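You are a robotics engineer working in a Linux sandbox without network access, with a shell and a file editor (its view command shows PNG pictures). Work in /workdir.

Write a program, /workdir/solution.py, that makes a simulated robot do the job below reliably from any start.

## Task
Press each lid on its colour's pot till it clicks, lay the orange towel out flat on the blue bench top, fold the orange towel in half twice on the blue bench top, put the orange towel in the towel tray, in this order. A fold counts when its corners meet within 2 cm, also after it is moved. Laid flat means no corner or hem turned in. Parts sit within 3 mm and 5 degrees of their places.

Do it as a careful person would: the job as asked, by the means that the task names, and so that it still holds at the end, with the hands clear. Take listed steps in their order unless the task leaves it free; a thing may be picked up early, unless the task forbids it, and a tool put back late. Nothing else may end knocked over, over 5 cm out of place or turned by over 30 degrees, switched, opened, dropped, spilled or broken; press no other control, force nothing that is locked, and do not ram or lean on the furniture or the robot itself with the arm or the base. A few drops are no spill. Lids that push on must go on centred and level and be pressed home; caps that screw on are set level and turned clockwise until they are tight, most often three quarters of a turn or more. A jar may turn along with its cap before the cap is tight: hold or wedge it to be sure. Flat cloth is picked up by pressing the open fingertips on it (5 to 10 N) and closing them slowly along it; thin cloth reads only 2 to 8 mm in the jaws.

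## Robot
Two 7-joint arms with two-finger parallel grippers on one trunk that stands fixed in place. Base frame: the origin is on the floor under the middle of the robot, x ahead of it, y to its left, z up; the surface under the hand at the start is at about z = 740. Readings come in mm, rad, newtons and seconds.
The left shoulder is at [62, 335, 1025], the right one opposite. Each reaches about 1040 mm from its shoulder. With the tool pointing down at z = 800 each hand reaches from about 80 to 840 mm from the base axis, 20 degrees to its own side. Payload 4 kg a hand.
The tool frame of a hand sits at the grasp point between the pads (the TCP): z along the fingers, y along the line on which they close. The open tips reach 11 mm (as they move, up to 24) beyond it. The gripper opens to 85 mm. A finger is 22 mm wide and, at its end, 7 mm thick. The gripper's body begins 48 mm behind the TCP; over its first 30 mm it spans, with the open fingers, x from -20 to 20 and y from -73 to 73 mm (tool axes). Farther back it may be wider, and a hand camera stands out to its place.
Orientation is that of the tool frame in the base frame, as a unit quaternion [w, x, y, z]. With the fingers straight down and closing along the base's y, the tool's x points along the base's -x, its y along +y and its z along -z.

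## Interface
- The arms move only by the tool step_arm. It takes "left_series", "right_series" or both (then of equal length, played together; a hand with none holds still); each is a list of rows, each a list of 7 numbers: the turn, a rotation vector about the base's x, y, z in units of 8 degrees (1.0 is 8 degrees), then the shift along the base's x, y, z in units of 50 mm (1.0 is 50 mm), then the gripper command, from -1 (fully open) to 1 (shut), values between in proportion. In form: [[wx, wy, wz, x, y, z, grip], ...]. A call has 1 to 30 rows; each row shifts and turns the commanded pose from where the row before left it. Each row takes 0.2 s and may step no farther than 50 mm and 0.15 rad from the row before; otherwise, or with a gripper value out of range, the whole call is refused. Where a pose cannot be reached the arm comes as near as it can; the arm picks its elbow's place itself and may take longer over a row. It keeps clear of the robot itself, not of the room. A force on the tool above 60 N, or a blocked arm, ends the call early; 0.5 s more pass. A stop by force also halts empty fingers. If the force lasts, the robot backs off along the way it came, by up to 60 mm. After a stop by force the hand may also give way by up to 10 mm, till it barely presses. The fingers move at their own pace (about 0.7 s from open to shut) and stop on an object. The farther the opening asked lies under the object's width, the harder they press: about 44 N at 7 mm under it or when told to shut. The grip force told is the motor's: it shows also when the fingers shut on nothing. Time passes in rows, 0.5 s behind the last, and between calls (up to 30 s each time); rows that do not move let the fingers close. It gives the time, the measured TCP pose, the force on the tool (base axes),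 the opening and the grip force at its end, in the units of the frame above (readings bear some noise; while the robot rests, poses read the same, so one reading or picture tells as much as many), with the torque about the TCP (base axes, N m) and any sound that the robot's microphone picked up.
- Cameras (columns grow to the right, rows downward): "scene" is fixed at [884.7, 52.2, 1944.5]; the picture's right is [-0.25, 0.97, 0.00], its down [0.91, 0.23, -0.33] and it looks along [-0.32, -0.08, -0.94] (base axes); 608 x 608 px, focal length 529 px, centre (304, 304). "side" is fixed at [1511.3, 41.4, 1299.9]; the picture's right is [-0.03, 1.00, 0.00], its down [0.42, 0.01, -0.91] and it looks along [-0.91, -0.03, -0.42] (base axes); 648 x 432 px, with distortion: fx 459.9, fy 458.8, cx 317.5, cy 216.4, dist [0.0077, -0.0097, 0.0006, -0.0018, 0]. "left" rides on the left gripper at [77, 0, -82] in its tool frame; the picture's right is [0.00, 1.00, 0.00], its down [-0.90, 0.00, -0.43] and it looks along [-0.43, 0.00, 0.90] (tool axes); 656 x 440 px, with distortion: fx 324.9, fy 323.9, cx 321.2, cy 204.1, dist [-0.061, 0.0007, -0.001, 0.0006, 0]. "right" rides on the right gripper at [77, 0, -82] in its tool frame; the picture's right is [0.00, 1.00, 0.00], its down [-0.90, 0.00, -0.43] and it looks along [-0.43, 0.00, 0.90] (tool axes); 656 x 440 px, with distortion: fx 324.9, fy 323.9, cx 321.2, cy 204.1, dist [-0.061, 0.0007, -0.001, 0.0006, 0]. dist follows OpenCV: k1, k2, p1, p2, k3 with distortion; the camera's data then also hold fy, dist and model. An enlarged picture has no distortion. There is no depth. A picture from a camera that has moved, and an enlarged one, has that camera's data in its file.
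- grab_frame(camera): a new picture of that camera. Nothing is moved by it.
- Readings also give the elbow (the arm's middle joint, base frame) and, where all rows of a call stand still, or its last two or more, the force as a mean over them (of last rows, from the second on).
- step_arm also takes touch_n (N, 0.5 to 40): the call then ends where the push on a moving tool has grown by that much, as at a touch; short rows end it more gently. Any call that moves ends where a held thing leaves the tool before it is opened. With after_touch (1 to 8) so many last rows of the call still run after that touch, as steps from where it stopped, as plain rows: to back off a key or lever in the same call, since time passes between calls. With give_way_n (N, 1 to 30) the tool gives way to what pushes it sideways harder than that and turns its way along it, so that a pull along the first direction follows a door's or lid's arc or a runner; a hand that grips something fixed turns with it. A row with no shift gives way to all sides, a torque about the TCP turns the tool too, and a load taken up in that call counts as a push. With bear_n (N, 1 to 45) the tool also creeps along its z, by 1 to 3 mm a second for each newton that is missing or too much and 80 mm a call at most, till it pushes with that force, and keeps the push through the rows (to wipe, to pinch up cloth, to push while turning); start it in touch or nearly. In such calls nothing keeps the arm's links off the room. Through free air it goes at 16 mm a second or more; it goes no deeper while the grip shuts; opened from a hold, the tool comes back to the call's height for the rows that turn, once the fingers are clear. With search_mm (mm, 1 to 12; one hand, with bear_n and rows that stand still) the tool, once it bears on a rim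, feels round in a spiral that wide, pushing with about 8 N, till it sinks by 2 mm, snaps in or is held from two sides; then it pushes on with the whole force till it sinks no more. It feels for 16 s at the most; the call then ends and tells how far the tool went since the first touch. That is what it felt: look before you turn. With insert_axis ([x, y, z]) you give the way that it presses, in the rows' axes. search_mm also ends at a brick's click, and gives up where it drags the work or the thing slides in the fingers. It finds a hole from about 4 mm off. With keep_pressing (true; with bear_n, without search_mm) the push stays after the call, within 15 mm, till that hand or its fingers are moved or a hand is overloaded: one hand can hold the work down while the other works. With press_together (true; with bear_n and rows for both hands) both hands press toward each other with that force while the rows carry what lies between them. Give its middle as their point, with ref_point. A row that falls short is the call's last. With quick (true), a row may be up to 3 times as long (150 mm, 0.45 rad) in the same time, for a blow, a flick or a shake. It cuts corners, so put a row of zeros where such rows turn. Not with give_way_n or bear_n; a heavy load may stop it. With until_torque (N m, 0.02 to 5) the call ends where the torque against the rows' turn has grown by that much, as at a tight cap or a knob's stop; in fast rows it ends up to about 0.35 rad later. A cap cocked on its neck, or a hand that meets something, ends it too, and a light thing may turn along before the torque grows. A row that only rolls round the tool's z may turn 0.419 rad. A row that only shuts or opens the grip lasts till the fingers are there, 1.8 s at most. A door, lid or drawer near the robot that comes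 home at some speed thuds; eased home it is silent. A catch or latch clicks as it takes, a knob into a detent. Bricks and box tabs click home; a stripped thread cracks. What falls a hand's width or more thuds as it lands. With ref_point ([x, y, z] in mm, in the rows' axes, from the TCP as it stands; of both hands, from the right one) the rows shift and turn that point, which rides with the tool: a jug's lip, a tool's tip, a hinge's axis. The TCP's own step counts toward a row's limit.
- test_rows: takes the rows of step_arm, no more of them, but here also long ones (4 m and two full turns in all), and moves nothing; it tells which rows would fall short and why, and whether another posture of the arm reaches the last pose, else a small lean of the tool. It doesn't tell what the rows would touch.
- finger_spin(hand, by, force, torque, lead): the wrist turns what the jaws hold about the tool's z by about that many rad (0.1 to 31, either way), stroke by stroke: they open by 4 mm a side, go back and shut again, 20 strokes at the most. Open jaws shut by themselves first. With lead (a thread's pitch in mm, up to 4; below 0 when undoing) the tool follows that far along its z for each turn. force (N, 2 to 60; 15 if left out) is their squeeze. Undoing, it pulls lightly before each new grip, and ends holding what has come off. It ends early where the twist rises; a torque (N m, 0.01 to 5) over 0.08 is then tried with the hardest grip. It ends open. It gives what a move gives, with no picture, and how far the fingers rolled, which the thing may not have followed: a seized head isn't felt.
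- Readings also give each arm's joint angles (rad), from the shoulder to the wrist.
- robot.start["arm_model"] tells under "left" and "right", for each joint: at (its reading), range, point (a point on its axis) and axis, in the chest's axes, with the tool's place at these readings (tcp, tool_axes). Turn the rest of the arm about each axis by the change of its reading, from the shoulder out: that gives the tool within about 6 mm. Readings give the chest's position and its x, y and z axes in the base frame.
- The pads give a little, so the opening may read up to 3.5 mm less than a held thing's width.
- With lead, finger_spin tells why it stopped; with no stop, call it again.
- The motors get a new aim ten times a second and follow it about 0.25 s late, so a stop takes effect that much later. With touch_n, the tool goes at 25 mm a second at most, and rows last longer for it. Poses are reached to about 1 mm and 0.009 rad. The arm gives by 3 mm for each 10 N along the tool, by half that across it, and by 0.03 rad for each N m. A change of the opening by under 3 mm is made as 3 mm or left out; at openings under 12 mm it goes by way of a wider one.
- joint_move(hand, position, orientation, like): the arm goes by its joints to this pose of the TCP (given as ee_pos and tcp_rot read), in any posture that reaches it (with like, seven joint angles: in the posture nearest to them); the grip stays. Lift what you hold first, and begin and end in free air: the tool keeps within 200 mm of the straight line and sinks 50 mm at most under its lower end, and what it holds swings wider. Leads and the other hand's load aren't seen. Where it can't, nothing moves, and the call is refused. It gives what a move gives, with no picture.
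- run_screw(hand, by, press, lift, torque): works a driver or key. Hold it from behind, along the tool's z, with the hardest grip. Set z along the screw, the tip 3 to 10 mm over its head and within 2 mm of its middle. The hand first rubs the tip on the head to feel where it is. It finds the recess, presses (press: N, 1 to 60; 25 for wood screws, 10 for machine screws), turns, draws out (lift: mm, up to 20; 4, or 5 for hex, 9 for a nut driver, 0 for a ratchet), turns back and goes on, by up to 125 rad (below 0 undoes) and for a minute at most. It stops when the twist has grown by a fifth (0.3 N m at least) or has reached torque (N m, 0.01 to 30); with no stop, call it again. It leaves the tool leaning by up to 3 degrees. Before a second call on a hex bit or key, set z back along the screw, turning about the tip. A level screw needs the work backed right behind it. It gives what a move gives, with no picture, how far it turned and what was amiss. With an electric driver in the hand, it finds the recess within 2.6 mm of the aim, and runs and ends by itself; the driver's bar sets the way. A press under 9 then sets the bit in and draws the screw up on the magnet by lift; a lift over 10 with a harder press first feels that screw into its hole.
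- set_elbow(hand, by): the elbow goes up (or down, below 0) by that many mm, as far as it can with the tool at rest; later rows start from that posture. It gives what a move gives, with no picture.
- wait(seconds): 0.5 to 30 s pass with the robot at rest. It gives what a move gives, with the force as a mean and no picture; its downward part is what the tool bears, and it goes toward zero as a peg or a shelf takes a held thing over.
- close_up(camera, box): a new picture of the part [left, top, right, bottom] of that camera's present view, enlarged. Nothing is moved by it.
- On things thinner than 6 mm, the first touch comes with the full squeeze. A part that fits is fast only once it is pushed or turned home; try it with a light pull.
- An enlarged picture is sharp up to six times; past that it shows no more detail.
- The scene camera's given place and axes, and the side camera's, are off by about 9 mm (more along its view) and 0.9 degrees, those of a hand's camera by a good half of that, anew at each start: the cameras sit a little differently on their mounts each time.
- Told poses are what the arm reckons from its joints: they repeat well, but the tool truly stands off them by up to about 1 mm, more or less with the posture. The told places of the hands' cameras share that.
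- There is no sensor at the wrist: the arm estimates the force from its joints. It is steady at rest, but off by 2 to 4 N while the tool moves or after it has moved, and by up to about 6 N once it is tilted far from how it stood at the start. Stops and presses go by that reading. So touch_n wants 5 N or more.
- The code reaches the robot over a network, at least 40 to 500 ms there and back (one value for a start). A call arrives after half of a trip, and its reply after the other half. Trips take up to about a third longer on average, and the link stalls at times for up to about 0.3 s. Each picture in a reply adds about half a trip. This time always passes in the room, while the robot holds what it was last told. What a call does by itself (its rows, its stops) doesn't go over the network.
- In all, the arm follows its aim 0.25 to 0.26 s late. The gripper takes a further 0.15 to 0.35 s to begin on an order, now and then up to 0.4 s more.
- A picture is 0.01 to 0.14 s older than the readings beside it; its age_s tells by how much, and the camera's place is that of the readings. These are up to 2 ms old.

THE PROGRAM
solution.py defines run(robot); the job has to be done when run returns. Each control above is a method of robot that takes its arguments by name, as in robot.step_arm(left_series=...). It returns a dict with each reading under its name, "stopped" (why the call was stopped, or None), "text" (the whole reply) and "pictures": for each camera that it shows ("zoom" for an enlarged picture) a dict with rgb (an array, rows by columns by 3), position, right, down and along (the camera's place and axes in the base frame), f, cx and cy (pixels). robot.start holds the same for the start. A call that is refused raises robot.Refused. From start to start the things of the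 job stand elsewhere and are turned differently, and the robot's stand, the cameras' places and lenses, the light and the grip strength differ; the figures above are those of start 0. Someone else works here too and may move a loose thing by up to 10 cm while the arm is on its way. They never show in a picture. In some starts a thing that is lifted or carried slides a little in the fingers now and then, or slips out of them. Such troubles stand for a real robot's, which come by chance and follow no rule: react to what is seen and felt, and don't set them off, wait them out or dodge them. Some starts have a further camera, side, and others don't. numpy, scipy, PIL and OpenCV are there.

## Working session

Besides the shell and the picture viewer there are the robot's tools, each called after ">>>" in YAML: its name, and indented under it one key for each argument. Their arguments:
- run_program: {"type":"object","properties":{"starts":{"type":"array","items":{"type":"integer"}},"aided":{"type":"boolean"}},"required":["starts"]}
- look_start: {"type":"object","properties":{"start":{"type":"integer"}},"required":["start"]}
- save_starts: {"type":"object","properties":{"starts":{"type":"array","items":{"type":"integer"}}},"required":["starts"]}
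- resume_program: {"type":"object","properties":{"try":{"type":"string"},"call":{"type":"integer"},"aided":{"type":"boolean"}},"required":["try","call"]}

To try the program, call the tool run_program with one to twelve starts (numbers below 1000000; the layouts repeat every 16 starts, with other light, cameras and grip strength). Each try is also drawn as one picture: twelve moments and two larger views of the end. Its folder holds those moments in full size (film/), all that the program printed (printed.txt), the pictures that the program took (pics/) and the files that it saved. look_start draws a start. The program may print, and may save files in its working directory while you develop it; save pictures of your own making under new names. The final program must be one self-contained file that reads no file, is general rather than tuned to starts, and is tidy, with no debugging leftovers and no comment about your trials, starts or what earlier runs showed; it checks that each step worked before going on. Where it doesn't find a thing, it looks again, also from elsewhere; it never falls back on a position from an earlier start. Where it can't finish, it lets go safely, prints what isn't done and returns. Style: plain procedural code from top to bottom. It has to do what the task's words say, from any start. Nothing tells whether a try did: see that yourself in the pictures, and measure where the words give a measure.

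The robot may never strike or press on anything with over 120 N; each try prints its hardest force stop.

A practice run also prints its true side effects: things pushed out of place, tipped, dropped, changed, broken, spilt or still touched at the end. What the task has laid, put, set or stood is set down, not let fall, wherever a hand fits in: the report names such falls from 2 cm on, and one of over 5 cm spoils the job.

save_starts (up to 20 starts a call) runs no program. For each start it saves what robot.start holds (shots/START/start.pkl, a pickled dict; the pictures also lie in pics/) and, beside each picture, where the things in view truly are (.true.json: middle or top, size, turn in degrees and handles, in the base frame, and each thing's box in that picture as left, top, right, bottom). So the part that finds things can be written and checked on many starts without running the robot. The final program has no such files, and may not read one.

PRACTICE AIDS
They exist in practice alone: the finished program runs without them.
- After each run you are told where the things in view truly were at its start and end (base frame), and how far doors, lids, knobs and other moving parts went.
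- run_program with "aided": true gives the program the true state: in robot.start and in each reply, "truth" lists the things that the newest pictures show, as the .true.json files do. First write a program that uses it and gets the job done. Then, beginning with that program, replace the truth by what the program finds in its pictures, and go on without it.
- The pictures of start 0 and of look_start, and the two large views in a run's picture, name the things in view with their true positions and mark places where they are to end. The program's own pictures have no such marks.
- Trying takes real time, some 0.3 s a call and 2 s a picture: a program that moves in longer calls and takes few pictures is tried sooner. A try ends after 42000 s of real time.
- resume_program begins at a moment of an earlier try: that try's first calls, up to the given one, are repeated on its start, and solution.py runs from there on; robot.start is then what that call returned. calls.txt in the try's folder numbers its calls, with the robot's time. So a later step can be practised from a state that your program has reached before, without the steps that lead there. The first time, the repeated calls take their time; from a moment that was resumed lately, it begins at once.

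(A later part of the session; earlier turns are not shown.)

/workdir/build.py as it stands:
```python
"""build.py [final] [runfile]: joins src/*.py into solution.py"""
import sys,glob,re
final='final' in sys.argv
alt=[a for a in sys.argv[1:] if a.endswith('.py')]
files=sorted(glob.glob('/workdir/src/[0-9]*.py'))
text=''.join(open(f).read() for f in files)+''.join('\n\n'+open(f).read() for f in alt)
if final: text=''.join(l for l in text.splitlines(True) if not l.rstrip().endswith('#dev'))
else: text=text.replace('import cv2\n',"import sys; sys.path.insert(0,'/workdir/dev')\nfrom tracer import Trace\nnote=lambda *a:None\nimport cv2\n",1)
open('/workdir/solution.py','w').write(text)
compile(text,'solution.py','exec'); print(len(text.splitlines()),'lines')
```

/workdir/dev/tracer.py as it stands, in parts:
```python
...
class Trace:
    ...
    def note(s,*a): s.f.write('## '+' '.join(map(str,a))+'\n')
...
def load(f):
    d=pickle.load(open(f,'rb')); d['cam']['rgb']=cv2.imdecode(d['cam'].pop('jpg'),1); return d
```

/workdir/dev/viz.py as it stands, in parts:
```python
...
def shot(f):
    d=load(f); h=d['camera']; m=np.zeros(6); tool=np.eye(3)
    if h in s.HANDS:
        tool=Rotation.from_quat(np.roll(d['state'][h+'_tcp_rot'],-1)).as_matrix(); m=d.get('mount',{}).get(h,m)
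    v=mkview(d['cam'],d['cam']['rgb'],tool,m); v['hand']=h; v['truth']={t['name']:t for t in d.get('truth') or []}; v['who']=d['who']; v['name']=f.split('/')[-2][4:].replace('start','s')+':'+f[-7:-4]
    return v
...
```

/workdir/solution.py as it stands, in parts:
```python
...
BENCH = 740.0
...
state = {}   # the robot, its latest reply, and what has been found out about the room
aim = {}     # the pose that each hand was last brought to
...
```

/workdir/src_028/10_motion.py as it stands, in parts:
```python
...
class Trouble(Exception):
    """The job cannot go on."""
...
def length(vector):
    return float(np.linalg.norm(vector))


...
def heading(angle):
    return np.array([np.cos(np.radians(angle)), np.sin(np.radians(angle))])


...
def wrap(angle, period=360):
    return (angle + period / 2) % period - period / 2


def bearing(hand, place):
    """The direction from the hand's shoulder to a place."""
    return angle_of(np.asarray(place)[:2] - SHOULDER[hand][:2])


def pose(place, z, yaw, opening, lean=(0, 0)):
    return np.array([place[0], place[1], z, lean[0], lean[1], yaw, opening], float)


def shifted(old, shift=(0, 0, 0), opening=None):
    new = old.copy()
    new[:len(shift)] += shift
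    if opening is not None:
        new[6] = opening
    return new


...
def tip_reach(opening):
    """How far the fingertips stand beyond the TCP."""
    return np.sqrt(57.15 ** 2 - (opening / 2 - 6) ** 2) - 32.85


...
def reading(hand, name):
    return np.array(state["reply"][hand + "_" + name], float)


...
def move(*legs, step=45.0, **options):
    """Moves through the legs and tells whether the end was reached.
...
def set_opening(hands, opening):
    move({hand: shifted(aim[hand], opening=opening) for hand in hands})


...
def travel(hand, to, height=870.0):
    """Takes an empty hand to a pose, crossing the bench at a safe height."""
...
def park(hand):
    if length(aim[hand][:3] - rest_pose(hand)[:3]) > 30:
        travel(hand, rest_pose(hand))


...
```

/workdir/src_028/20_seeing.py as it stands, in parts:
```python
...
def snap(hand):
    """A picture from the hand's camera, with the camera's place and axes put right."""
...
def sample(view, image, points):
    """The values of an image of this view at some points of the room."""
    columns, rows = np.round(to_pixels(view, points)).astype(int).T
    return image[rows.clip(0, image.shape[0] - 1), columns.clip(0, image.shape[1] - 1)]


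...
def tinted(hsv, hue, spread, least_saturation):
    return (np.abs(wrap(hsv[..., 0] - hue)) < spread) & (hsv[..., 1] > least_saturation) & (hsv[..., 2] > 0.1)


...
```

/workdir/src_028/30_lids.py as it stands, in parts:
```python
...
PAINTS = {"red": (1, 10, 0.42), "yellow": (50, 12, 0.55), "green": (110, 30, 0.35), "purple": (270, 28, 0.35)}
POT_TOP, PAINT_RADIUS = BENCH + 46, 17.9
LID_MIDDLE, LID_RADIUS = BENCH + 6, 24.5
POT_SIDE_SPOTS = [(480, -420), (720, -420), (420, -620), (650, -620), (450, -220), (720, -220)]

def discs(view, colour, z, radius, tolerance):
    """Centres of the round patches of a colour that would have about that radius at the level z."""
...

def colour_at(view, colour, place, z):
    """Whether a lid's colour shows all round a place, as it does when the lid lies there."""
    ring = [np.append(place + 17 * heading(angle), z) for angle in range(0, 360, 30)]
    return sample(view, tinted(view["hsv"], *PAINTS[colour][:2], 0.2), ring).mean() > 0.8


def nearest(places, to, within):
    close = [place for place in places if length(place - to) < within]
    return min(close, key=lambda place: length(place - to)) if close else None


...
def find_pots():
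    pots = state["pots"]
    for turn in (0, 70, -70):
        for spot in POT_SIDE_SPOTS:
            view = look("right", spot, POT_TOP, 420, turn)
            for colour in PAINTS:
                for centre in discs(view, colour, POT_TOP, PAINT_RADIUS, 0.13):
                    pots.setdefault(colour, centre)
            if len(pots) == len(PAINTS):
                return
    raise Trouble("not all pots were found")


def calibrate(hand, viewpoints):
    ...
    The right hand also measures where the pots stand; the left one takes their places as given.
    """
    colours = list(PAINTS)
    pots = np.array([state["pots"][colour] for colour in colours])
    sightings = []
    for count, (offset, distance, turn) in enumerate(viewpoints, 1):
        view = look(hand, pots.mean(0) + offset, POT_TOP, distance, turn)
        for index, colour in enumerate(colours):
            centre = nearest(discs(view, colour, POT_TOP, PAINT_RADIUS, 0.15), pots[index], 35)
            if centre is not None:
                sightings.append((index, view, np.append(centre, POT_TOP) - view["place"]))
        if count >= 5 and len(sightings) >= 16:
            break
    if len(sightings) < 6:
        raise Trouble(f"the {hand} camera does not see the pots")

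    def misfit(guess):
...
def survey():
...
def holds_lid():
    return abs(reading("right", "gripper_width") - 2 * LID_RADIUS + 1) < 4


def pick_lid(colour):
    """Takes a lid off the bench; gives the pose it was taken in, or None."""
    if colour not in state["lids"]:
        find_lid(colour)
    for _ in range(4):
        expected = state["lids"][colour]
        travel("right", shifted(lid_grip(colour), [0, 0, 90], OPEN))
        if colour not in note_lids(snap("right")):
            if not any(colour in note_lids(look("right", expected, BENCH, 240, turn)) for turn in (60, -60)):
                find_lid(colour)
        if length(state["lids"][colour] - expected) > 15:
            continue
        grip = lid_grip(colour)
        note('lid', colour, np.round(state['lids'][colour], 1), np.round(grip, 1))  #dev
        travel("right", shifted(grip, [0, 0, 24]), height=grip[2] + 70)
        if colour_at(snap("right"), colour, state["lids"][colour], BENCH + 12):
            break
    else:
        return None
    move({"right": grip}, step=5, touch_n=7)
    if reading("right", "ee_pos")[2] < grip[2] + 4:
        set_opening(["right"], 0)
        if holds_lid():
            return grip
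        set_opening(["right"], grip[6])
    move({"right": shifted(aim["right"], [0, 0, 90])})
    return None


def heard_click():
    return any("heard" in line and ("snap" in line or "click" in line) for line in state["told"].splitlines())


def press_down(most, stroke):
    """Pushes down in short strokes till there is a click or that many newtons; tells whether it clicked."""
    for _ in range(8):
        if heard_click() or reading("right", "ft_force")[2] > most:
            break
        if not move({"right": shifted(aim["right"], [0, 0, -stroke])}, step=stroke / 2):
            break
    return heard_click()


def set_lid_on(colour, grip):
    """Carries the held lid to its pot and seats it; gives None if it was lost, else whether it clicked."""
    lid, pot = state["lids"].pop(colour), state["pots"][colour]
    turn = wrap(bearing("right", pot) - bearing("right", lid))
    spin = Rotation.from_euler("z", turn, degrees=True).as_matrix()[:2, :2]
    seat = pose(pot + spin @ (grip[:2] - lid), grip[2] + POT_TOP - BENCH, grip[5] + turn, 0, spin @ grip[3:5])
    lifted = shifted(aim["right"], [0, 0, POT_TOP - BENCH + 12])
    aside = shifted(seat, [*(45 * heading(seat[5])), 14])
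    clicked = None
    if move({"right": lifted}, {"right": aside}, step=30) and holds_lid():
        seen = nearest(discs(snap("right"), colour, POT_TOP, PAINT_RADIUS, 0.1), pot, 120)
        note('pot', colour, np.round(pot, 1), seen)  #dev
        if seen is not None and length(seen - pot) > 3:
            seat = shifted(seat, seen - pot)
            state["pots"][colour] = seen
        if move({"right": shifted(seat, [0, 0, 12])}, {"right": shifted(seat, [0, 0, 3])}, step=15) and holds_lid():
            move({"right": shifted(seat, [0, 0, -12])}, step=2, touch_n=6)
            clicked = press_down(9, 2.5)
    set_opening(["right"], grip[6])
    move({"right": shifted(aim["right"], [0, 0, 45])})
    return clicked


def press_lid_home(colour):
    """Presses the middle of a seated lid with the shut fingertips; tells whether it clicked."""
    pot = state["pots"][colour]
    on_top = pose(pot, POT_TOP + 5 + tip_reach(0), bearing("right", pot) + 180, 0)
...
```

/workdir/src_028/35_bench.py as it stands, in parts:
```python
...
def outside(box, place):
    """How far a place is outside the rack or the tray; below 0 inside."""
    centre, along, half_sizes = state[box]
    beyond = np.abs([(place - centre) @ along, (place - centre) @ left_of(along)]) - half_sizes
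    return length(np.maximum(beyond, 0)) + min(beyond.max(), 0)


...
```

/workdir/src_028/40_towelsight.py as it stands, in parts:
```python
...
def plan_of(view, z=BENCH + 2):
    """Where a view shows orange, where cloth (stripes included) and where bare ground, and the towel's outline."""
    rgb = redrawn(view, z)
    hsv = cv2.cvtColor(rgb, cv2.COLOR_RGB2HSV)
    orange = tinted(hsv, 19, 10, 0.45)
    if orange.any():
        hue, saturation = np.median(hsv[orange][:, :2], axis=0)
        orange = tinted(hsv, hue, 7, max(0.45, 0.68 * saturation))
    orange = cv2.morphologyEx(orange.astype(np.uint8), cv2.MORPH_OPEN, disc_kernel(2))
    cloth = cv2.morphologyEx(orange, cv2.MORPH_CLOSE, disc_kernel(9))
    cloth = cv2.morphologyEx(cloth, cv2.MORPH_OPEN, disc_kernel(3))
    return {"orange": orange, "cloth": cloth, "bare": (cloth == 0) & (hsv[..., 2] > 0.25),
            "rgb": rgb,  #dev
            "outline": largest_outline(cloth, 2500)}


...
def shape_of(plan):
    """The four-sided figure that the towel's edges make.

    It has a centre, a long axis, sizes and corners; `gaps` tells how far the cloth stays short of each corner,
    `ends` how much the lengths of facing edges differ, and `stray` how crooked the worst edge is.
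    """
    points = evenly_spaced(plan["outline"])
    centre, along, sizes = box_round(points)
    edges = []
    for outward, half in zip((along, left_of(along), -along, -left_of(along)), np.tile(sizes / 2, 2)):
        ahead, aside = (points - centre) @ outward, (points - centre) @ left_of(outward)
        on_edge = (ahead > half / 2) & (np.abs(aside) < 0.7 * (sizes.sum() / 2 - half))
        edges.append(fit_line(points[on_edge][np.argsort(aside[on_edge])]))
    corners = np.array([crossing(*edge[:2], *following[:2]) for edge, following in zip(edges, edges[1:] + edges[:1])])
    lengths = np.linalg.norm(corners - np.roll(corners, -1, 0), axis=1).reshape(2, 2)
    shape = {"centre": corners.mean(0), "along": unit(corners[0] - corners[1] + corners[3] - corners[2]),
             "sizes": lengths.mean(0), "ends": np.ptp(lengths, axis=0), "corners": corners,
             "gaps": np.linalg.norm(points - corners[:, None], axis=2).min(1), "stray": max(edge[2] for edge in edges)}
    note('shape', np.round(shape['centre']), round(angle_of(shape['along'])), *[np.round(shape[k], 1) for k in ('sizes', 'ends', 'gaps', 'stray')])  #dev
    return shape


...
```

```bash
cd /workdir && grep -A3 -E '^(20[6-9]|21[0-9]|22[0-5]) ' runs/028_start46/trace.txt | grep -v towel | grep -v '^--' | cut -c1-260
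```

```text
206 step work_fingers<pinch<take_corner left_=12 bear_=9 t=308.5 real=1832
     l [514.4, -65.9, 766.8] F=[-0.7, 1.3, 8.4] w=7.6 g=21.2 q=[0.5, 1.0, -0.5, 1.2, 0.5, 1.0, 0.9]
## pinched left [513. -64.] w 7.6 g 21.2 lean 0 twist 137
207 step carry<lay_as_triangle<take_hem_by_triangle left_=12 right=12 t=311.4 real=1953
     l [421.2, 15.5, 1147.9] F=[-1.4, -1.6, -1.2] w=3.6 g=25.1 q=[0.5, 0.4, -0.4, 1.0, 0.2, 1.7, -0.0]
     r [421.5, -258.5, 1154.7] F=[0.9, 0.4, -0.5] w=2.5 g=24.6 q=[1.2, 0.3, 1.5, 1.4, -0.3, 1.7, -1.3]
208 step tauten<lay_as_triangle<take_hem_by_triangle left_=24 right=24 touch=8 t=316.8 real=2157
     l [421.2, 72.0, 1155.1] F=[-1.8, -6.6, 1.4] w=4.0 g=24.5 q=[0.4, 0.3, -0.4, 1.1, 0.1, 1.7, 0.1]
     r [422.0, -314.9, 1153.8] F=[1.1, 3.2, -0.4] w=2.5 g=24.9 q=[1.1, 0.3, 1.5, 1.4, -0.3, 1.7, -1.1]
209 step carry<lay_as_triangle<take_hem_by_triangle left_=8 right=8 t=319.0 real=2247
     l [293.3, 71.4, 1094.4] F=[-0.5, -4.0, 1.3] w=4.0 g=24.5 q=[0.4, 0.1, -0.5, 1.6, 0.1, 1.4, -0.1]
     r [291.4, -315.6, 1093.5] F=[0.1, 3.3, -0.1] w=2.5 g=24.5 q=[1.9, 0.4, 2.4, 1.9, -0.3, 1.6, -0.9]
211 step carry<lay_as_triangle<take_hem_by_triangle left_=18 right=18 t=323.4 real=2423
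     l [630.7, 71.0, 832.7] F=[-2.5, -4.3, 1.1] w=4.0 g=24.9 q=[0.3, 1.0, -0.3, 1.0, 0.3, 1.2, 0.2]
     r [631.9, -315.0, 833.6] F=[0.1, 2.8, 0.5] w=2.5 g=24.8 q=[0.5, 1.0, 0.9, 1.3, -0.8, 1.2, -0.9]
212 step carry<lay_as_triangle<take_hem_by_triangle left_=3 t=324.5 real=2469
     l [633.0, 57.4, 784.4] F=[0.9, -0.7, 1.5] w=4.0 g=24.5 q=[0.3, 1.0, -0.3, 1.1, 0.3, 1.1, 0.2]
213 step set_opening<let_go<lay_as_triangle left_=1 t=325.9 real=2519
     l [632.5, 57.7, 783.3] F=[-1.6, -0.1, 0.7] w=50.4 g=0.0 q=[0.3, 1.0, -0.3, 1.1, 0.3, 1.1, 0.2]
214 step withdraw<let_go<lay_as_triangle left_=3 t=327.0 real=2556
     l [631.7, 58.0, 833.4] F=[-0.7, -0.9, 1.3] w=50.4 g=0.0 q=[0.3, 1.0, -0.3, 1.0, 0.3, 1.2, 0.2]
215 step travel<look<take_other_end_of_hem left_=9 t=329.4 real=2629
     l [428.8, -117.6, 1001.9] F=[-0.9, 0.4, 1.9] w=85.3 g=0.1 q=[0.6, 0.5, -0.4, 1.5, 0.2, 0.8, -0.1]
     !! left hand out of reach, approached as far as the arm can: row 9 (row 9: the arm would meet the other arm; short by 29.0 mm and 0.035 rad)
216 step travel<look<take_other_end_of_hem left_=1 t=330.1 real=2651
     l [429.5, -117.2, 1001.6] F=[-0.6, 0.5, 1.8] w=85.3 g=0.0 q=[0.6, 0.5, -0.4, 1.5, 0.2, 0.8, -0.1]
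REFUSED joint_move it found no way there; nothing moved
217 step snap<look<take_other_end_of_hem left_=1 t=330.9 real=2675
     l [429.5, -117.2, 1001.6] F=[-0.7, 0.5, 1.8] w=85.3 g=0.1 q=[0.6, 0.5, -0.4, 1.5, 0.2, 0.8, -0.1]
218 grab snap<look<take_other_end_of_hem<take_hem_by_triangle camer=left
## peaks right [ 632. -315.] [(array([ 453., -156.]), 0.4, np.float64(0.99), 240), (array([460., -34.]), 0.7, np.float64(-0.09), 329), (array([651.,  92.]), 0.9, np.float64(0.9), 408), (array([707.,  76.]), 1.4, np.float64(0.93), 399), (array([ 581., -302.]), 
219 step travel<look<take_corner left_=3 t=332.3 real=2720
     l [440.1, -125.3, 884.3] F=[-0.9, -3.1, 3.3] w=85.3 g=0.1 q=[0.6, 0.6, -0.3, 1.7, 0.3, 0.5, -0.1]
220 step snap<look<take_corner left_=1 t=333.1 real=2743
     l [440.3, -125.1, 884.8] F=[-0.9, -3.1, 3.2] w=85.3 g=0.1 q=[0.6, 0.6, -0.3, 1.7, 0.3, 0.5, -0.1]
221 grab snap<look<take_corner<take_other_end_of_hem camer=left
## examine left [ 453. -156.] [(array([ 451., -156.]), array([0.26, 0.43, 0.42, 0.  , 0.  , 0.  ]))]
222 step travel<touch_down left_=5 t=335.0 real=2803
     l [463.1, -139.6, 867.4] F=[-1.1, -0.5, 1.4] w=40.3 g=0.0 q=[0.6, 0.8, -0.4, 1.3, 0.3, 0.9, -0.1]
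     !! left hand out of reach, approached as far as the arm can: row 3 (row 3: the arm would meet the other arm; short by 16.0 mm and 0.105 rad)
223 step travel<touch_down left_=2 t=335.8 real=2827
     l [462.9, -139.3, 868.7] F=[-0.6, -0.3, 1.3] w=40.3 g=0.0 q=[0.6, 0.8, -0.4, 1.3, 0.3, 0.9, -0.1]
     !! left hand out of reach, approached as far as the arm can: row 1 (row 1: the arm would meet the other arm; short by 30.0 mm and 0.0 rad)
REFUSED joint_move it found no way there; nothing moved
224 step set_opening<let_go<put_down left_=1 t=337.0 real=2865
     l [462.9, -139.3, 868.7] F=[-0.7, -0.3, 1.3] w=50.4 g=0.0 q=[0.6, 0.8, -0.4, 1.3, 0.3, 0.9, -0.1]
225 step withdraw<let_go<put_down left_=3 t=340.5 real=2972
     l [460.3, -134.8, 893.4] F=[-1.3, -2.3, -0.1] w=50.4 g=0.0 q=[0.3, 1.3, -1.6, 1.3, 1.4, 1.5, -0.7]
     !! left hand out of reach, approached as far as the arm can: row 2 (row 2: the arm would meet the other arm; short by 8.0 mm and 0.0 rad)
226 step travel<park<put_down left_=16 t=345.0 real=3109
```

```bash
cd /workdir && cat dev/show.py dev/tri2.py; python3 dev/tri2.py '028*' 2>&1 | cut -c1-200 | head -50
```

```text
"""show.py RUN a-b,c cols size: plans (or raw pictures for fixed cameras) of shots"""
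import sys; sys.path.insert(0,'/workdir/dev')
from viz import *
cols=int(sys.argv[2]); size=int(sys.argv[3]); ims=[]
for item in sys.argv[1].split(' '):
    run,sel=item.split(':'); raw=sel.endswith('r'); sel=sel.rstrip('r')
    for f in sorted(glob.glob(f'/workdir/runs/{run}/shot_*.pkl')):
        n=int(f[-7:-4])
        if any(int(p.split('-')[0])<=n<=int(p.split('-')[-1]) for p in sel.split(',')):
            v=shot(f)
            if v['hand'] in s.HANDS and not raw: ims.append(draw(v,size))
            else:
                im=(v['rgb'][...,::-1]*255).astype(np.uint8)
                if v['hand']=='side' and im.shape[1]==648: im=im[:,108:540]
                k=size/max(im.shape[:2]); im=cv2.resize(im,None,fx=k,fy=k,interpolation=cv2.INTER_AREA); H=size if not raw else int(size*0.68)+1; im=im[:H]
                im=cv2.copyMakeBorder(im,0,H-im.shape[0],0,size-im.shape[1],0); cv2.putText(im,v['name'],(4,16),0,.5,(0,255,255),2); ims.append(im)
grid(ims,cols); print(len(ims))
import sys; sys.path.insert(0,'/workdir/dev')
from viz import *
for f in sorted(glob.glob(f'/workdir/runs/{sys.argv[1]}/shot_*.pkl')):
    d=pickle.load(open(f,'rb'))
    if 'take_other_end_of_hem' not in d['who'][:3]: continue
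    v=shot(f); k=s.OTHER[v['hand']]; t=v['truth'].get('orange towel')
    R=Rotation.from_quat(np.roll(d['state'][k+'_tcp_rot'],-1)).as_matrix(); held=np.array(d['state'][k+'_ee_pos'])+R[:,2]*24
    o=np.array(t['own_corners']); dist=np.linalg.norm(o-held,axis=1); a=np.argmin(dist); b=a^1
    cs=[(round(c['flaw'],1),'c%d@%d'%(np.argmin(np.linalg.norm(o[:,:2]-c['tip'],axis=1)),min(np.linalg.norm(o[:,:2]-c['tip'],axis=1))),round(c['hem']@s.unit(held[:2]-c['tip']),2),round(s.length(held[:2]-c['tip']))) for c in s.corners_of(s.plan_of(v)) if c['flaw']<1.6]
    print(v['name'],k[0],'w',d['state'][k+'_gripper_width'],f'holds c{a}@{dist[a]:.0f} partner c{b}@{dist[b]:.0f}',' '.join('%.1f/%s/%.2f/%d'%c for c in cs))
s32:235 r w 2.4 holds c3@29 partner c2@241 0.7/c2@2/0.99/232 1.3/c1@26/0.32/377 1.3/c1@110/0.19/366 1.5/c3@33/-0.82/39
s34:237 r w 2.6 holds c3@26 partner c2@253 0.5/c1@2/0.62/418 0.5/c2@1/1.00/244 1.2/c3@47/-0.97/46
s35:224 r w 2.1 holds c3@25 partner c2@200 1.2/c3@19/0.40/23
s35:248 l w 3.6 holds c1@13 partner c0@226 0.5/c0@1/0.98/216 1.1/c3@59/-0.12/399 1.2/c1@36/-0.79/39 1.3/c3@36/0.46/410 1.4/c2@27/-0.15/282 1.4/c1@97/-0.67/90
s37:224 l w 1.6 holds c0@67 partner c1@232 0.9/c2@15/0.50/351 1.0/c1@8/0.88/228 1.1/c3@2/0.00/254 1.2/c0@94/-0.26/105
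s37:278 r w 2.3 holds c0@58 partner c1@161 0.8/c1@6/0.94/155 0.9/c3@7/-0.10/324 1.2/c2@19/0.70/381 1.5/c1@94/-0.72/70
s37:302 l w 2.9 holds c2@24 partner c3@100 0.8/c1@3/-0.09/339 0.9/c3@9/1.00/88 1.2/c0@83/-0.53/322 1.5/c3@38/-0.95/47 1.6/c0@79/0.53/385 1.6/c0@81/0.92/376
s37:326 r w 2.3 holds c0@26 partner c1@199 0.7/c1@7/1.00/192 0.8/c3@6/-0.12/339 1.5/c0@41/-0.99/27
s40:204 l w 2.0 holds c0@74 partner c1@266 0.4/c1@1/0.92/257 1.2/c2@72/-0.36/323 1.2/c2@4/0.26/347 1.2/c0@61/-0.40/92 1.3/c2@17/0.50/349
s40:257 l w 2.0 holds c2@26 partner c3@235 0.3/c1@3/-0.11/333 0.7/c3@3/1.00/224 1.2/c2@41/-0.88/39
s42:232 r w 2.0 holds c3@29 partner c2@233 0.4/c0@1/-0.01/333 1.2/c3@55/-1.00/36 1.3/c2@2/1.00/221 1.3/c1@18/0.71/391 1.5/c1@67/0.96/363 1.5/c3@137/-0.76/119
s42:330 r w 2.3 holds c3@24 partner c2@250 0.5/c0@1/0.02/335 0.6/c2@1/0.99/241 1.4/c1@65/0.84/417 1.5/c3@38/-0.98/39
s45:202 r w 2.7 holds c3@92 partner c2@109 0.4/c2@32/0.96/106 1.4/c0@14/-0.20/355 1.5/c3@22/-0.82/58
s45:226 l w 2.0 holds c0@75 partner c1@160 0.5/c2@2/0.47/418 0.7/c1@1/0.97/151 1.5/c3@121/0.07/379
s45:284 l w 3.1 holds c3@28 partner c2@146 0.5/c0@1/0.13/339 0.6/c2@3/0.93/128 1.2/c1@34/0.62/356 1.2/c3@38/-0.32/32
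s45:309 r w 2.4 holds c1@56 partner c0@174 0.4/c0@2/1.00/165 0.6/c2@1/-0.01/318 1.5/c1@18/-1.00/56
s45:334 l w 2.7 holds c3@25 partner c2@162 0.7/c2@2/0.99/150 1.1/c1@60/0.12/363 1.2/c1@6/1.00/361 1.5/c3@37/-0.99/17
s46:218 r w 2.5 holds c1@20 partner c0@248 0.4/c0@0/0.99/241 0.7/c2@3/-0.10/331 0.9/c3@6/0.90/409 1.4/c3@59/0.93/400 1.5/c1@52/-0.89/53
s46:266 l w 4.0 holds c1@84 partner c0@91 0.6/c3@4/0.26/343 1.2/c1@65/-0.47/61 1.5/c2@10/0.38/359
s46:290 r w 2.9 holds c3@17 partner c2@43 1.1/c0@36/-0.01/323 1.1/c3@47/0.58/40
s46:314 l w 2.9 holds c0@84 partner c1@97 1.3/c2@86/0.30/369 1.4/c1@4/0.97/70
s46:355 r w 2.5 holds c2@54 partner c3@215 1.5/c2@94/-0.70/83 1.5/c3@28/0.96/214
s46:379 l w 4.7 holds c0@13 partner c1@68 0.9/c2@3/0.42/384 1.5/c3@29/-0.06/313
s46:403 r w 2.5 holds c2@31 partner c3@167 1.4/c0@31/0.21/393 1.5/c3@30/1.00/155 1.5/c2@71/0.94/48 1.5/c2@37/-0.89/29
s47:209 r w 2.3 holds c3@25 partner c2@245 0.5/c0@0/-0.09/332 0.6/c2@3/0.98/234 1.5/c3@33/-0.88/34
s47:318 l w 2.3 holds c3@23 partner c2@225 0.4/c2@25/0.99/217 0.5/c1@2/0.51/424 1.4/c0@94/0.05/374
```

```bash
cd /workdir && python3 dev/show.py '028_start37:278,302,326 028_start45:284,334 028_start35:224 028_start34:237 028_start47:209' 4 400
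```

```text
8
```

View /workdir/v/a.png

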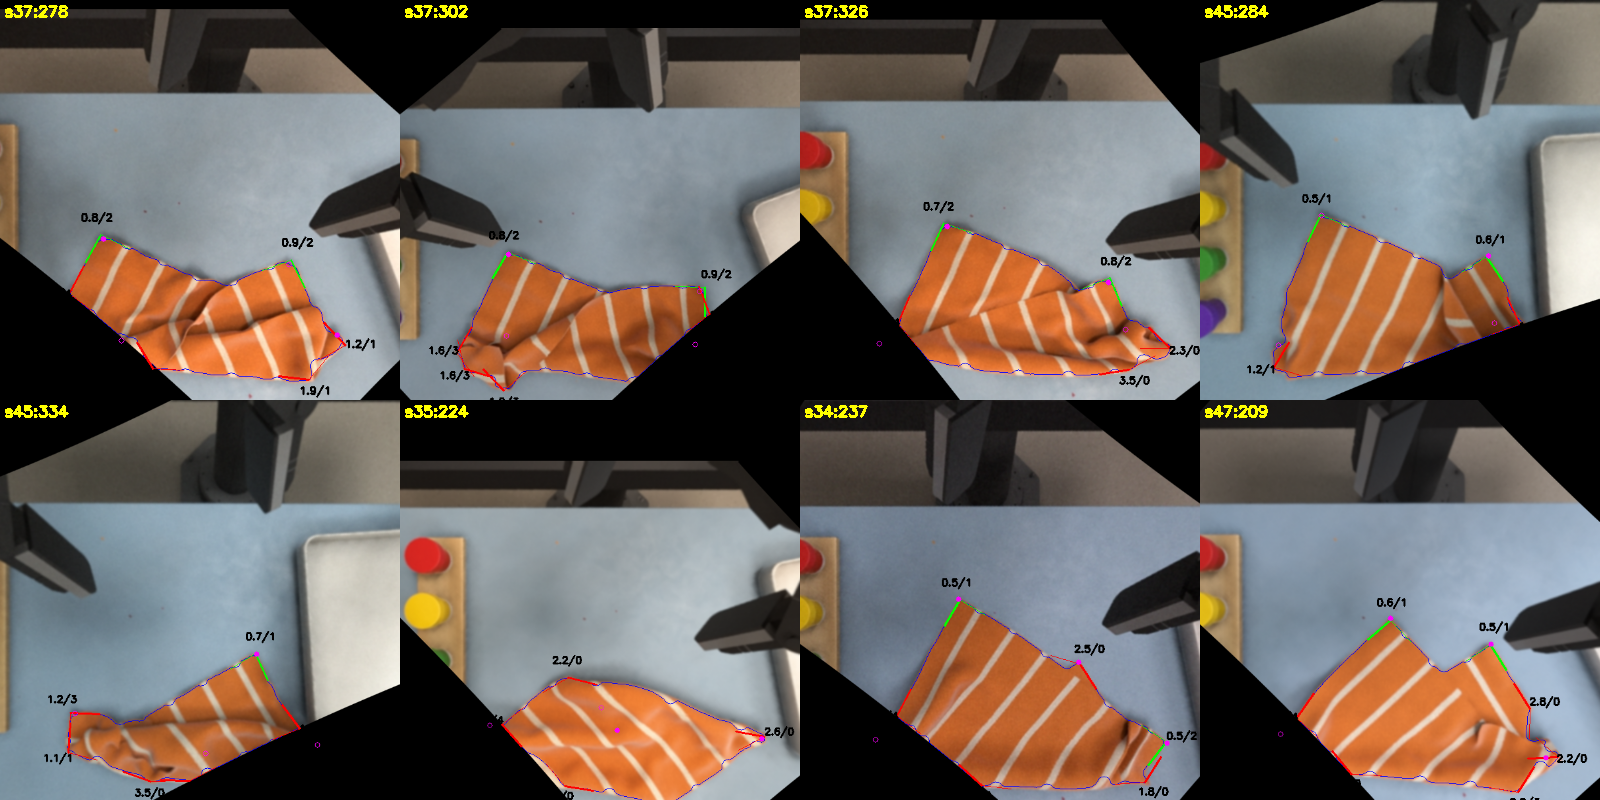

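```bash
cd /workdir && cat dev/viz.py && cat > /tmp/z.py <<'E'
import re,glob,numpy as np
for run in sorted(glob.glob('/workdir/runs/028*')):
    who='';out=[];last=None;lid=None
    for l in open(run+'/trace.txt'):
        if re.match(r'\d+ ',l):
            if 'set_opening<set_lid_on' in l and last: out.append(f'{last[0]:.1f}/{lid[0][2]-780:.0f}/{lid[1]}/F{last[1]:.0f}')
            who=l
        m=re.match(r'\s+r (\[.*?\]) F=(\[.*?\])',l)
        if m: last=(809.8-eval(m[1])[2],eval(m[2])[2])
        m=re.match(r'\s+(\w+) pot lid \((\[.*\]), (\d+)\)',l)
        if m and 'set_lid_on' in who: lid=(eval(m[2]),int(m[3]))
    print(run[-2:],*out)
E
python3 /tmp/z.py
```

```text
import sys,glob,json,os; sys.path.insert(0,'/workdir'); sys.path.insert(0,'/workdir/dev')
import numpy as np, cv2, importlib, pickle
import solution as s
from tracer import load
s.state.setdefault("near",200)
from scipy.spatial.transform import Rotation
def mkview(p,rgb,tool=np.eye(3),m=np.zeros(6)):
    sm=cv2.GaussianBlur(rgb,(0,0),.8).astype(np.float32)/255
    return dict(rgb=sm,hsv=cv2.cvtColor(sm,cv2.COLOR_RGB2HSV),tool=tool,place=np.array(p['position'])+tool@m[:3],axes=Rotation.from_rotvec(tool@m[3:]).as_matrix()@np.column_stack([p['right'],p['down'],p['along']]),
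      lens=np.array([[p['f'],0,p['cx']],[0,p.get('fy',p['f']),p['cy']],[0,0,1]],float),distortion=np.array(p.get('dist',np.zeros(5)),float))
def shot(f):
    d=load(f); h=d['camera']; m=np.zeros(6); tool=np.eye(3)
    if h in s.HANDS:
        tool=Rotation.from_quat(np.roll(d['state'][h+'_tcp_rot'],-1)).as_matrix(); m=d.get('mount',{}).get(h,m)
    v=mkview(d['cam'],d['cam']['rgb'],tool,m); v['hand']=h; v['truth']={t['name']:t for t in d.get('truth') or []}; v['who']=d['who']; v['name']=f.split('/')[-2][4:].replace('start','s')+':'+f[-7:-4]
    return v
def draw(v,size=600,plan=None,centre=None,span=None):
    plan=plan or s.plan_of(v); im=np.ascontiguousarray((plan['rgb'][...,::-1]*255).astype(np.uint8))
    P=lambda p:(int(round(p[1]-s.PLAN_ORIGIN[1])),int(round(p[0]-s.PLAN_ORIGIN[0])))
    for p in plan['outline']: im[P(p)[::-1]]=(255,0,0)
    for c in s.corners_of(plan):
        col=(0,255,0) if c['flaw']<1 else (0,0,255)
        cv2.line(im,P(c['tip']),P(c['tip']+45*c['hem']),col,2); cv2.line(im,P(c['tip']),P(c['tip']+45*c['side']),col,1)
        cv2.putText(im,f"{c['flaw']:.1f}/{np.argmax(c['flaws'])}",P(c['tip']-c['inward']*22+[0,-22]),0,.5,(0,0,0),2)
    t=v.get('truth',{}).get('orange towel')
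    if t:
        for i,c in enumerate(t['own_corners']): cv2.circle(im,P(c),4,(255,0,255),-1 if c[2]<752 else 1)
    if centre is None:
        a=v['axes'][:,2]; centre=(v['place']+a*(742-v['place'][2])/a[2])[:2]
    span=span or min(700,(v['place'][2]-740)*1.6)
    k=size/span; c=P(centre); im=cv2.warpAffine(im,np.array([[k,0,size/2-k*c[0]],[0,k,size/2-k*c[1]]]),(size,size))
    cv2.putText(im,v.get('name',''),(4,16),0,.5,(0,255,255),2)
    return im
def grid(ims,cols,out='/workdir/v/a.png'):
    ims=list(ims)
    while len(ims)%cols: ims.append(ims[0]*0)
    cv2.imwrite(out,np.vstack([np.hstack(ims[i:i+cols]) for i in range(0,len(ims),cols)]))
32 7.6/4/0/F13 8.6/4/3/F10 0.8/12/1/F10 0.1/11/2/F11
33 1.2/12/1/F12 4.0/11/5/F12
34 4.5/8/12/F12 5.8/4/3/F14 8.5/4/2/F10 4.7/8/12/F10
35 8.4/4/0/F12 8.0/4/0/F14 7.0/4/0/F12 7.5/4/0/F10
36 2.0/10/5/F10 7.6/4/1/F9 7.9/4/0/F12 0.4/12/1/F11
37 0.5/11/2/F11 1.2/11/3/F11 0.6/12/1/F10 0.0/12/1/F11
38 5.1/7/11/F11
40 0.4/11/3/F12 1.1/11/2/F11 7.9/4/0/F12 7.5/5/1/F12
42 7.5/4/1/F11 4.8/4/0/F10 8.2/4/0/F12 7.5/4/1/F12
45 7.7/4/0/F10 5.1/4/0/F13 7.8/4/0/F10 1.1/11/0/F9
46 8.0/4/0/F10 8.3/4/0/F13 7.8/5/3/F9 7.6/4/2/F10
47 7.6/4/0/F14 7.3/4/0/F14 8.3/4/1/F11 7.9/4/0/F10
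```

```bash
cd /workdir && python3 build.py && cat > /tmp/p.py <<'E'
import sys; sys.path.insert(0,'/workdir/dev')
from viz import *
import json
for run in sorted(glob.glob('/workdir/runs/028*')):
    n=int(run.split('start')[1]); T={}
    for f in sorted(glob.glob(f'/workdir/shots/{n%16}/pics/*.true.json')): T.update({t['name']:t for t in json.load(open(f))['things']})
    b=T['blue bench top']['top']; pots={c:np.array([b[0]-350+76*(i+1),b[1]-300]) for i,c in enumerate(['red','yellow','green','purple'])}
    out=[]
    for f in sorted(glob.glob(run+'/shot_*.pkl'))[:3]:
        d=pickle.load(open(f,'rb'))
        if 'find_pots' not in d['who']: continue
        v=shot(f)
        for c in s.PAINTS:
            for ce in s.discs(v,c,s.POT_TOP,s.PAINT_RADIUS,0.13):
                ring=[np.append(ce+21*s.heading(a),s.POT_TOP) for a in range(0,360,15)]
                h=s.sample(v,v['hsv'],ring); i=s.sample(v,v['hsv'],[np.append(ce,s.POT_TOP)])[0]
                out.append(f"{c[0]}{'' if s.length(ce-pots[c])<25 else '!!!'} s{np.median(h[:,1])/i[1]:.2f} v{np.median(h[:,2])/i[2]:.2f}")
    print(n,' | '.join(out))
E
python3 /tmp/p.py; python3 dev/show.py '028_start33:1-6r 028_start35:283-284r' 2 640
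```

```text
1422 lines
32 r s0.42 v1.05 | y s0.40 v0.86 | g s0.43 v1.45 | p s0.31 v1.33
33 g!!! s0.81 v0.89 | g s0.28 v1.31 | p s0.15 v1.22 | y s0.33 v0.86 | y s0.27 v0.84 | g s0.19 v1.25 | p s0.13 v1.20
34 g s0.31 v1.41 | p s0.15 v1.35 | y s0.42 v0.95 | y s0.38 v0.94 | g s0.23 v1.37 | p s0.16 v1.31
35 r s0.37 v0.93 | p s0.28 v1.27 | g s0.31 v1.29 | r s0.30 v0.95 | g s0.23 v1.21 | p s0.16 v1.25
36 g s0.33 v1.23 | p s0.18 v1.29 | y s0.33 v0.86 | g s0.31 v1.21 | y!!! s0.86 v0.78 | g s0.20 v1.26 | p s0.13 v1.25
37 r s0.37 v1.07 | y s0.42 v0.90 | g s0.36 v1.35 | p s0.26 v1.41
38 p s0.11 v1.19 | y s0.25 v0.91 | g s0.23 v1.25 | y s0.21 v0.83 | g s0.23 v1.27 | p s0.21 v1.21
40 r s0.26 v1.14 | y s0.34 v0.95 | g s0.29 v1.36 | p s0.14 v1.36
42 r s0.38 v1.05 | y s0.39 v0.96 | g s0.30 v1.35 | p s0.14 v1.24
45 r s0.28 v1.03 | y s0.29 v0.87 | g s0.27 v1.25 | p s0.13 v1.17
46 r s0.35 v1.08 | y s0.38 v0.88 | g s0.37 v1.38 | p s0.28 v1.39
47 r s0.24 v1.03 | g s0.17 v1.28 | p s0.10 v1.13 | r s0.15 v1.01 | y s0.24 v0.89 | g s0.23 v1.20 | p s0.13 v1.08
2
```

```bash
cd /workdir && cat > /tmp/u.py <<'E'
import sys; sys.path.insert(0,'/workdir/dev')
from viz import *
# distance of the outline seen by the hands from the cloth of the last overview, with brightness limits
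for run in sorted(glob.glob('/workdir/runs/028*')):
    plan=None
    for f in sorted(glob.glob(run+'/shot_*.pkl')):
        d=pickle.load(open(f,'rb'))
        if 'overview' in d['who']: last=f; plan=None
        if 'undisturbed' in d['who']:
            if plan is None:
                plan=s.plan_of(shot(last)); dist=cv2.distanceTransform(1-plan['cloth'],cv2.DIST_L2,3)
            v=shot(f); p=s.plan_of(v,s.BENCH+4); o=p['outline']
            if not len(o): print(v['name'],'none'); continue
            r,c=np.round(o-s.PLAN_ORIGIN).astype(int).T; dd=dist[r,c]
            val=p['rgb'].max(-1); inside=(p['orange']>0)&(dist==0); outside=(p['orange']>0)&(dist>12)
            print(v['name'],v['hand'][0],'p95 %.0f'%np.percentile(dd,95),'V in',np.round(np.percentile(val[inside],[1,5,50]),2),'V out',np.round(np.percentile(val[outside],[5,50,95]),2) if outside.any() else '',outside.sum())
E
python3 /tmp/u.py
```

```text
s32:269 l p95 1 V in [0.5  0.55 0.69] V out  0
s32:271 r p95 2 V in [0.58 0.68 0.79] V out  0
s32:289 l p95 2 V in [0.36 0.49 0.68] V out [0.49 0.74 0.76] 75
s32:291 r p95 3 V in [0.37 0.41 0.64] V out  0
s32:304 l p95 2 V in [0.31 0.43 0.59] V out  0
s32:306 r p95 2 V in [0.37 0.42 0.66] V out  0
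s32:327 l p95 2 V in [0.34 0.37 0.58] V out [0.57 0.58 0.58] 3
s32:329 r p95 4 V in [0.32 0.35 0.55] V out  0
s34:192 l p95 5 V in [0.34 0.46 0.63] V out [0.62 0.65 0.66] 9
s34:194 r p95 31 V in [0.37 0.4  0.49] V out [0.29 0.54 0.6 ] 1743
s34:271 l p95 1 V in [0.46 0.52 0.61] V out  0
s34:273 r p95 2 V in [0.55 0.64 0.73] V out  0
s34:291 l p95 11 V in [0.31 0.43 0.62] V out [0.15 0.45 0.68] 222
s34:293 r p95 6 V in [0.33 0.37 0.55] V out  0
s35:282 l p95 64 V in [0.63 0.66 0.78] V out [0.11 0.13 0.28] 2439
s35:284 r p95 0 V in [0.66 0.76 0.85] V out  0
s35:297 l p95 58 V in [0.62 0.66 0.77] V out [0.11 0.13 0.2 ] 2039
s35:299 r p95 0 V in [0.73 0.86 0.96] V out  0
s35:312 l p95 20 V in [0.63 0.68 0.8 ] V out [0.1  0.13 0.16] 1173
s35:314 r p95 0 V in [0.64 0.75 0.84] V out  0
s40:291 l p95 1 V in [0.56 0.61 0.73] V out  0
s40:293 r p95 1 V in [0.58 0.68 0.78] V out  0
s40:311 l p95 6 V in [0.4  0.49 0.68] V out [0.15 0.68 0.71] 94
s40:313 r p95 4 V in [0.37 0.41 0.62] V out  0
s42:190 l p95 9 V in [0.46 0.58 0.81] V out [0.64 0.66 0.8 ] 19
s42:192 r p95 33 V in [0.38 0.54 0.88] V out [0.65 0.94 0.99] 1772
s42:266 l p95 0 V in [0.57 0.63 0.76] V out [0.12 0.13 0.13] 17
s42:268 r p95 8 V in [0.64 0.74 0.84] V out  0
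s47:243 l p95 0 V in [0.55 0.61 0.74] V out [0.11 0.12 0.15] 97
s47:245 r p95 3 V in [0.62 0.69 0.78] V out  0
s47:263 l p95 6 V in [0.34 0.51 0.72] V out [0.72 0.72 0.72] 1
s47:265 r p95 2 V in [0.37 0.41 0.61] V out  0
```

```bash
cd /workdir && cp -r src src_037 && python3 - <<'E'
import re
def sub(f,a,b,n=1):
    t=open(f).read(); assert t.count(a)>=1,(f,a); 
    if n==1: assert t.count(a)==1,(f,a,t.count(a))
    open(f,'w').write(t.replace(a,b))
f='src/30_lids.py'
sub(f,'LID_MIDDLE, LID_RADIUS = BENCH + 6, 24.5\n','LID_MIDDLE, LID_RADIUS = BENCH + 9, 24.5\nLID_SINK = 6.2   # a lid that has come down this far from its pot\'s top sits over the rim all round\n')
sub(f,'''def colour_at(view, colour, place, z):
    """Whether a lid's colour shows all round a place, as it does when the lid lies there."""
    ring = [np.append(place + 17 * heading(angle), z) for angle in range(0, 360, 30)]
    return sample(view, tinted(view["hsv"], *PAINTS[colour][:2], 0.2), ring).mean() > 0.8
''','''def ring(place, radius, z):
    return [np.append(place + radius * heading(angle), z) for angle in range(0, 360, 15)]


def open_pots(view, colour):
    """Centres of the patches of paint of a colour; the white rim round them tells them from lids."""
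    def saturation(centre, radius):
        return np.median(sample(view, view["hsv"][..., 1], ring(centre, radius, POT_TOP)))

    return [centre for centre in discs(view, colour, POT_TOP, PAINT_RADIUS, 0.13)
            if saturation(centre, PAINT_RADIUS + 3) < 0.62 * saturation(centre, 5)]


def lid_at(view, colour, place):
    """Whether a lid's colour shows all round a place on the bench."""
    return sample(view, tinted(view["hsv"], *PAINTS[colour][:2], 0.2), ring(place, 17, BENCH + 12)).mean() > 0.8
''')
sub(f,'for centre in discs(view, colour, POT_TOP, PAINT_RADIUS, 0.13):\n                    pots','for centre in open_pots(view, colour):\n                    pots')
sub(f,'nearest(discs(view, colour, POT_TOP, PAINT_RADIUS, 0.15), pots[index], 35)','nearest(open_pots(view, colour), pots[index], 35)')
sub(f,'colour_at(snap("right"), colour, state["lids"][colour], BENCH + 12)','lid_at(snap("right"), colour, state["lids"][colour])')
t=open(f).read(); i=t.index('def heard_click')
t=t[:i]+'''def heard_click():
    return any("heard" in line and ("snap" in line or "click" in line) for line in state["told"].splitlines())


def bring_lid(colour, grip):
    """Carries the held lid over its pot; gives the pose that has it level with the pot's top, or None."""
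    lid, pot = state["lids"][colour], state["pots"][colour]
    turn = wrap(bearing("right", pot) - bearing("right", lid))
    spin = Rotation.from_euler("z", turn, degrees=True).as_matrix()[:2, :2]
    seat = pose(pot + spin @ (grip[:2] - lid), grip[2] + POT_TOP - BENCH, grip[5] + turn, 0, spin @ grip[3:5])
    lifted = shifted(aim["right"], [0, 0, POT_TOP - BENCH + 12])
    if not (move({"right": lifted}, {"right": shifted(seat, [*(45 * heading(seat[5])), 14])}, step=30) and holds_lid()):
        return None
    seen = nearest(open_pots(snap("right"), colour), pot, 120)
    note('pot', colour, np.round(pot, 1), seen)  #dev
    if seen is not None and length(seen - pot) > 3:
        seat = shifted(seat, seen - pot)
        state["pots"][colour] = seen
    seat = shifted(seat, inject(colour))  #dev
    arrived = move({"right": shifted(seat, [0, 0, 12])}, {"right": shifted(seat, [0, 0, 3])}, step=15)
    return seat if arrived and holds_lid() else None


def seat_lid(seat):
    """Lowers the lid onto its pot, and feels round on the rim if need be; tells whether it sank over the rim."""
    move({"right": shifted(seat, [0, 0, -12])}, step=2, touch_n=6)
    if aim["right"][2] > seat[2] - LID_SINK and not heard_click():
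        move({"right": aim["right"], "rows": 2}, bear_n=10, search_mm=4, insert_axis=[0, 0, -1])
    note('seated', round(seat[2] - aim['right'][2], 1), np.round(aim['right'][:2] - seat[:2], 1))  #dev
    return heard_click() or aim["right"][2] < seat[2] - LID_SINK


def put_lid_back(grip):
    move({"right": shifted(aim["right"], [0, 0, 20])}, {"right": shifted(grip, [0, 0, POT_TOP - BENCH + 16])},
         {"right": shifted(grip, [0, 0, 18])}, step=25)
    move({"right": shifted(grip, [0, 0, -3])}, step=3, touch_n=6)


def press_lid_home(colour):
    """Presses the middle of a seated lid with the shut fingertips, harder and harder; tells whether it clicked."""
    pot = state["pots"][colour]
    on_top = pose(pot, POT_TOP + 5 + tip_reach(0), bearing("right", pot) + 180, 0)
    if not travel("right", shifted(on_top, [0, 0, 30]), height=on_top[2] + 30):
        return False
    set_opening(["right"], 0)
    move({"right": shifted(on_top, [0, 0, 8])}, step=15)
    move({"right": shifted(on_top, [0, 0, -3])}, step=3, touch_n=6)
    for _ in range(10):
        if heard_click() or reading("right", "ft_force")[2] > 47:
            break
        if not move({"right": shifted(aim["right"], [0, 0, -3])}, step=1.5):
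            break
    clicked = heard_click()
    move({"right": shifted(on_top, [0, 0, 60])})
    return clicked


def cap_pot(colour):
    """Puts a lid on its pot and presses it till it clicks; a lid that does not seat is set down and taken afresh."""
    for _ in range(6):
        grip = pick_lid(colour)
        if grip is None:
            continue
        seat = bring_lid(colour, grip)
        seated = seat is not None and seat_lid(seat)
        clicked = seated and heard_click()
        if not seated and holds_lid():
            put_lid_back(grip)
        set_opening(["right"], grip[6])
        move({"right": shifted(aim["right"], [0, 0, 45 if seated else 90])})
        if seated and (clicked or press_lid_home(colour) or press_lid_home(colour)):
            return
    raise Trouble(f"the {colour} lid did not click onto its pot")


def cap_pots():
    survey()
    for colour in PAINTS:
        cap_pot(colour)
    park("right")
def inject(colour):  #dev
    if not state.get('inject') or colour in state.setdefault('injected', []): return [0, 0]  #dev
    state['injected'].append(colour); way = state['inject'] * heading(np.random.default_rng().uniform(0, 360)); note('inject', np.round(way, 1)); return way  #dev
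'''
open(f,'w').write(t)
f='src/40_towelsight.py'
sub(f,'''        hue, saturation = np.median(hsv[orange][:, :2], axis=0)
        orange = tinted(hsv, hue, 7, max(0.45, 0.68 * saturation))
''','''        hue, saturation, brightness = np.median(hsv[orange], axis=0)
        orange = tinted(hsv, hue, 7, max(0.45, 0.68 * saturation)) & (hsv[..., 2] > 0.33 * brightness)
''')
sub(f,'''        on_edge = (ahead > half / 2) & (np.abs(aside) < 0.7 * (sizes.sum() / 2 - half))
''','''        abreast = np.abs(aside) < 0.7 * (sizes.sum() / 2 - half)
        on_edge = abreast & (ahead > min(half / 2, ahead[abreast].max() - 10))
''')
E
python3 build.py && cat > /tmp/p2.py <<'E'
import sys; sys.path.insert(0,'/workdir/dev')
from viz import *
import collections
cnt=collections.Counter(); worst=[]
for f in sorted(glob.glob('/workdir/runs/028*/shot_*.pkl')):
    d=pickle.load(open(f,'rb'))
    k=[w for w in ('calibrate','set_lid_on','find_pots') if w in d['who']]
    if not k: continue
    v=shot(f)
    for c in s.PAINTS:
        a=s.discs(v,c,s.POT_TOP,s.PAINT_RADIUS,0.15); b=s.open_pots(v,c)
        cnt[k[0],v['hand'],'old']+=len(a); cnt[k[0],v['hand'],'new']+=len(b)
        for ce in b:
            sat=lambda r:np.median(s.sample(v,v['hsv'][...,1],s.ring(ce,r,s.POT_TOP))); worst.append(sat(20.9)/sat(5))
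print(cnt, np.percentile(worst,[50,90,99,100]))
E
python3 /tmp/p2.py; python3 /tmp/u.py | grep -E 's35|s34:291'
```

```text
1455 lines
Counter({('calibrate', 'left', 'old'): 230, ('calibrate', 'left', 'new'): 230, ('calibrate', 'right', 'old'): 216, ('calibrate', 'right', 'new'): 205, ('find_pots', 'right', 'old'): 88, ('find_pots', 'right', 'new'): 84, ('set_lid_on', 'right', 'old'): 48, ('set_lid_on', 'right', 'new'): 48}) [0.22588368 0.34500214 0.43712349 0.50736815]
s34:291 l p95 11 V in [0.33 0.43 0.62] V out [0.24 0.52 0.68] 179
s35:282 l p95 4 V in [0.63 0.66 0.78] V out [0.29 0.35 0.35] 128
s35:284 r p95 0 V in [0.67 0.76 0.85] V out  0
s35:297 l p95 3 V in [0.63 0.66 0.77] V out [0.3  0.35 0.35] 90
s35:299 r p95 0 V in [0.74 0.86 0.96] V out  0
s35:312 l p95 2 V in [0.64 0.68 0.8 ] V out  0
s35:314 r p95 0 V in [0.66 0.76 0.84] V out  0
```

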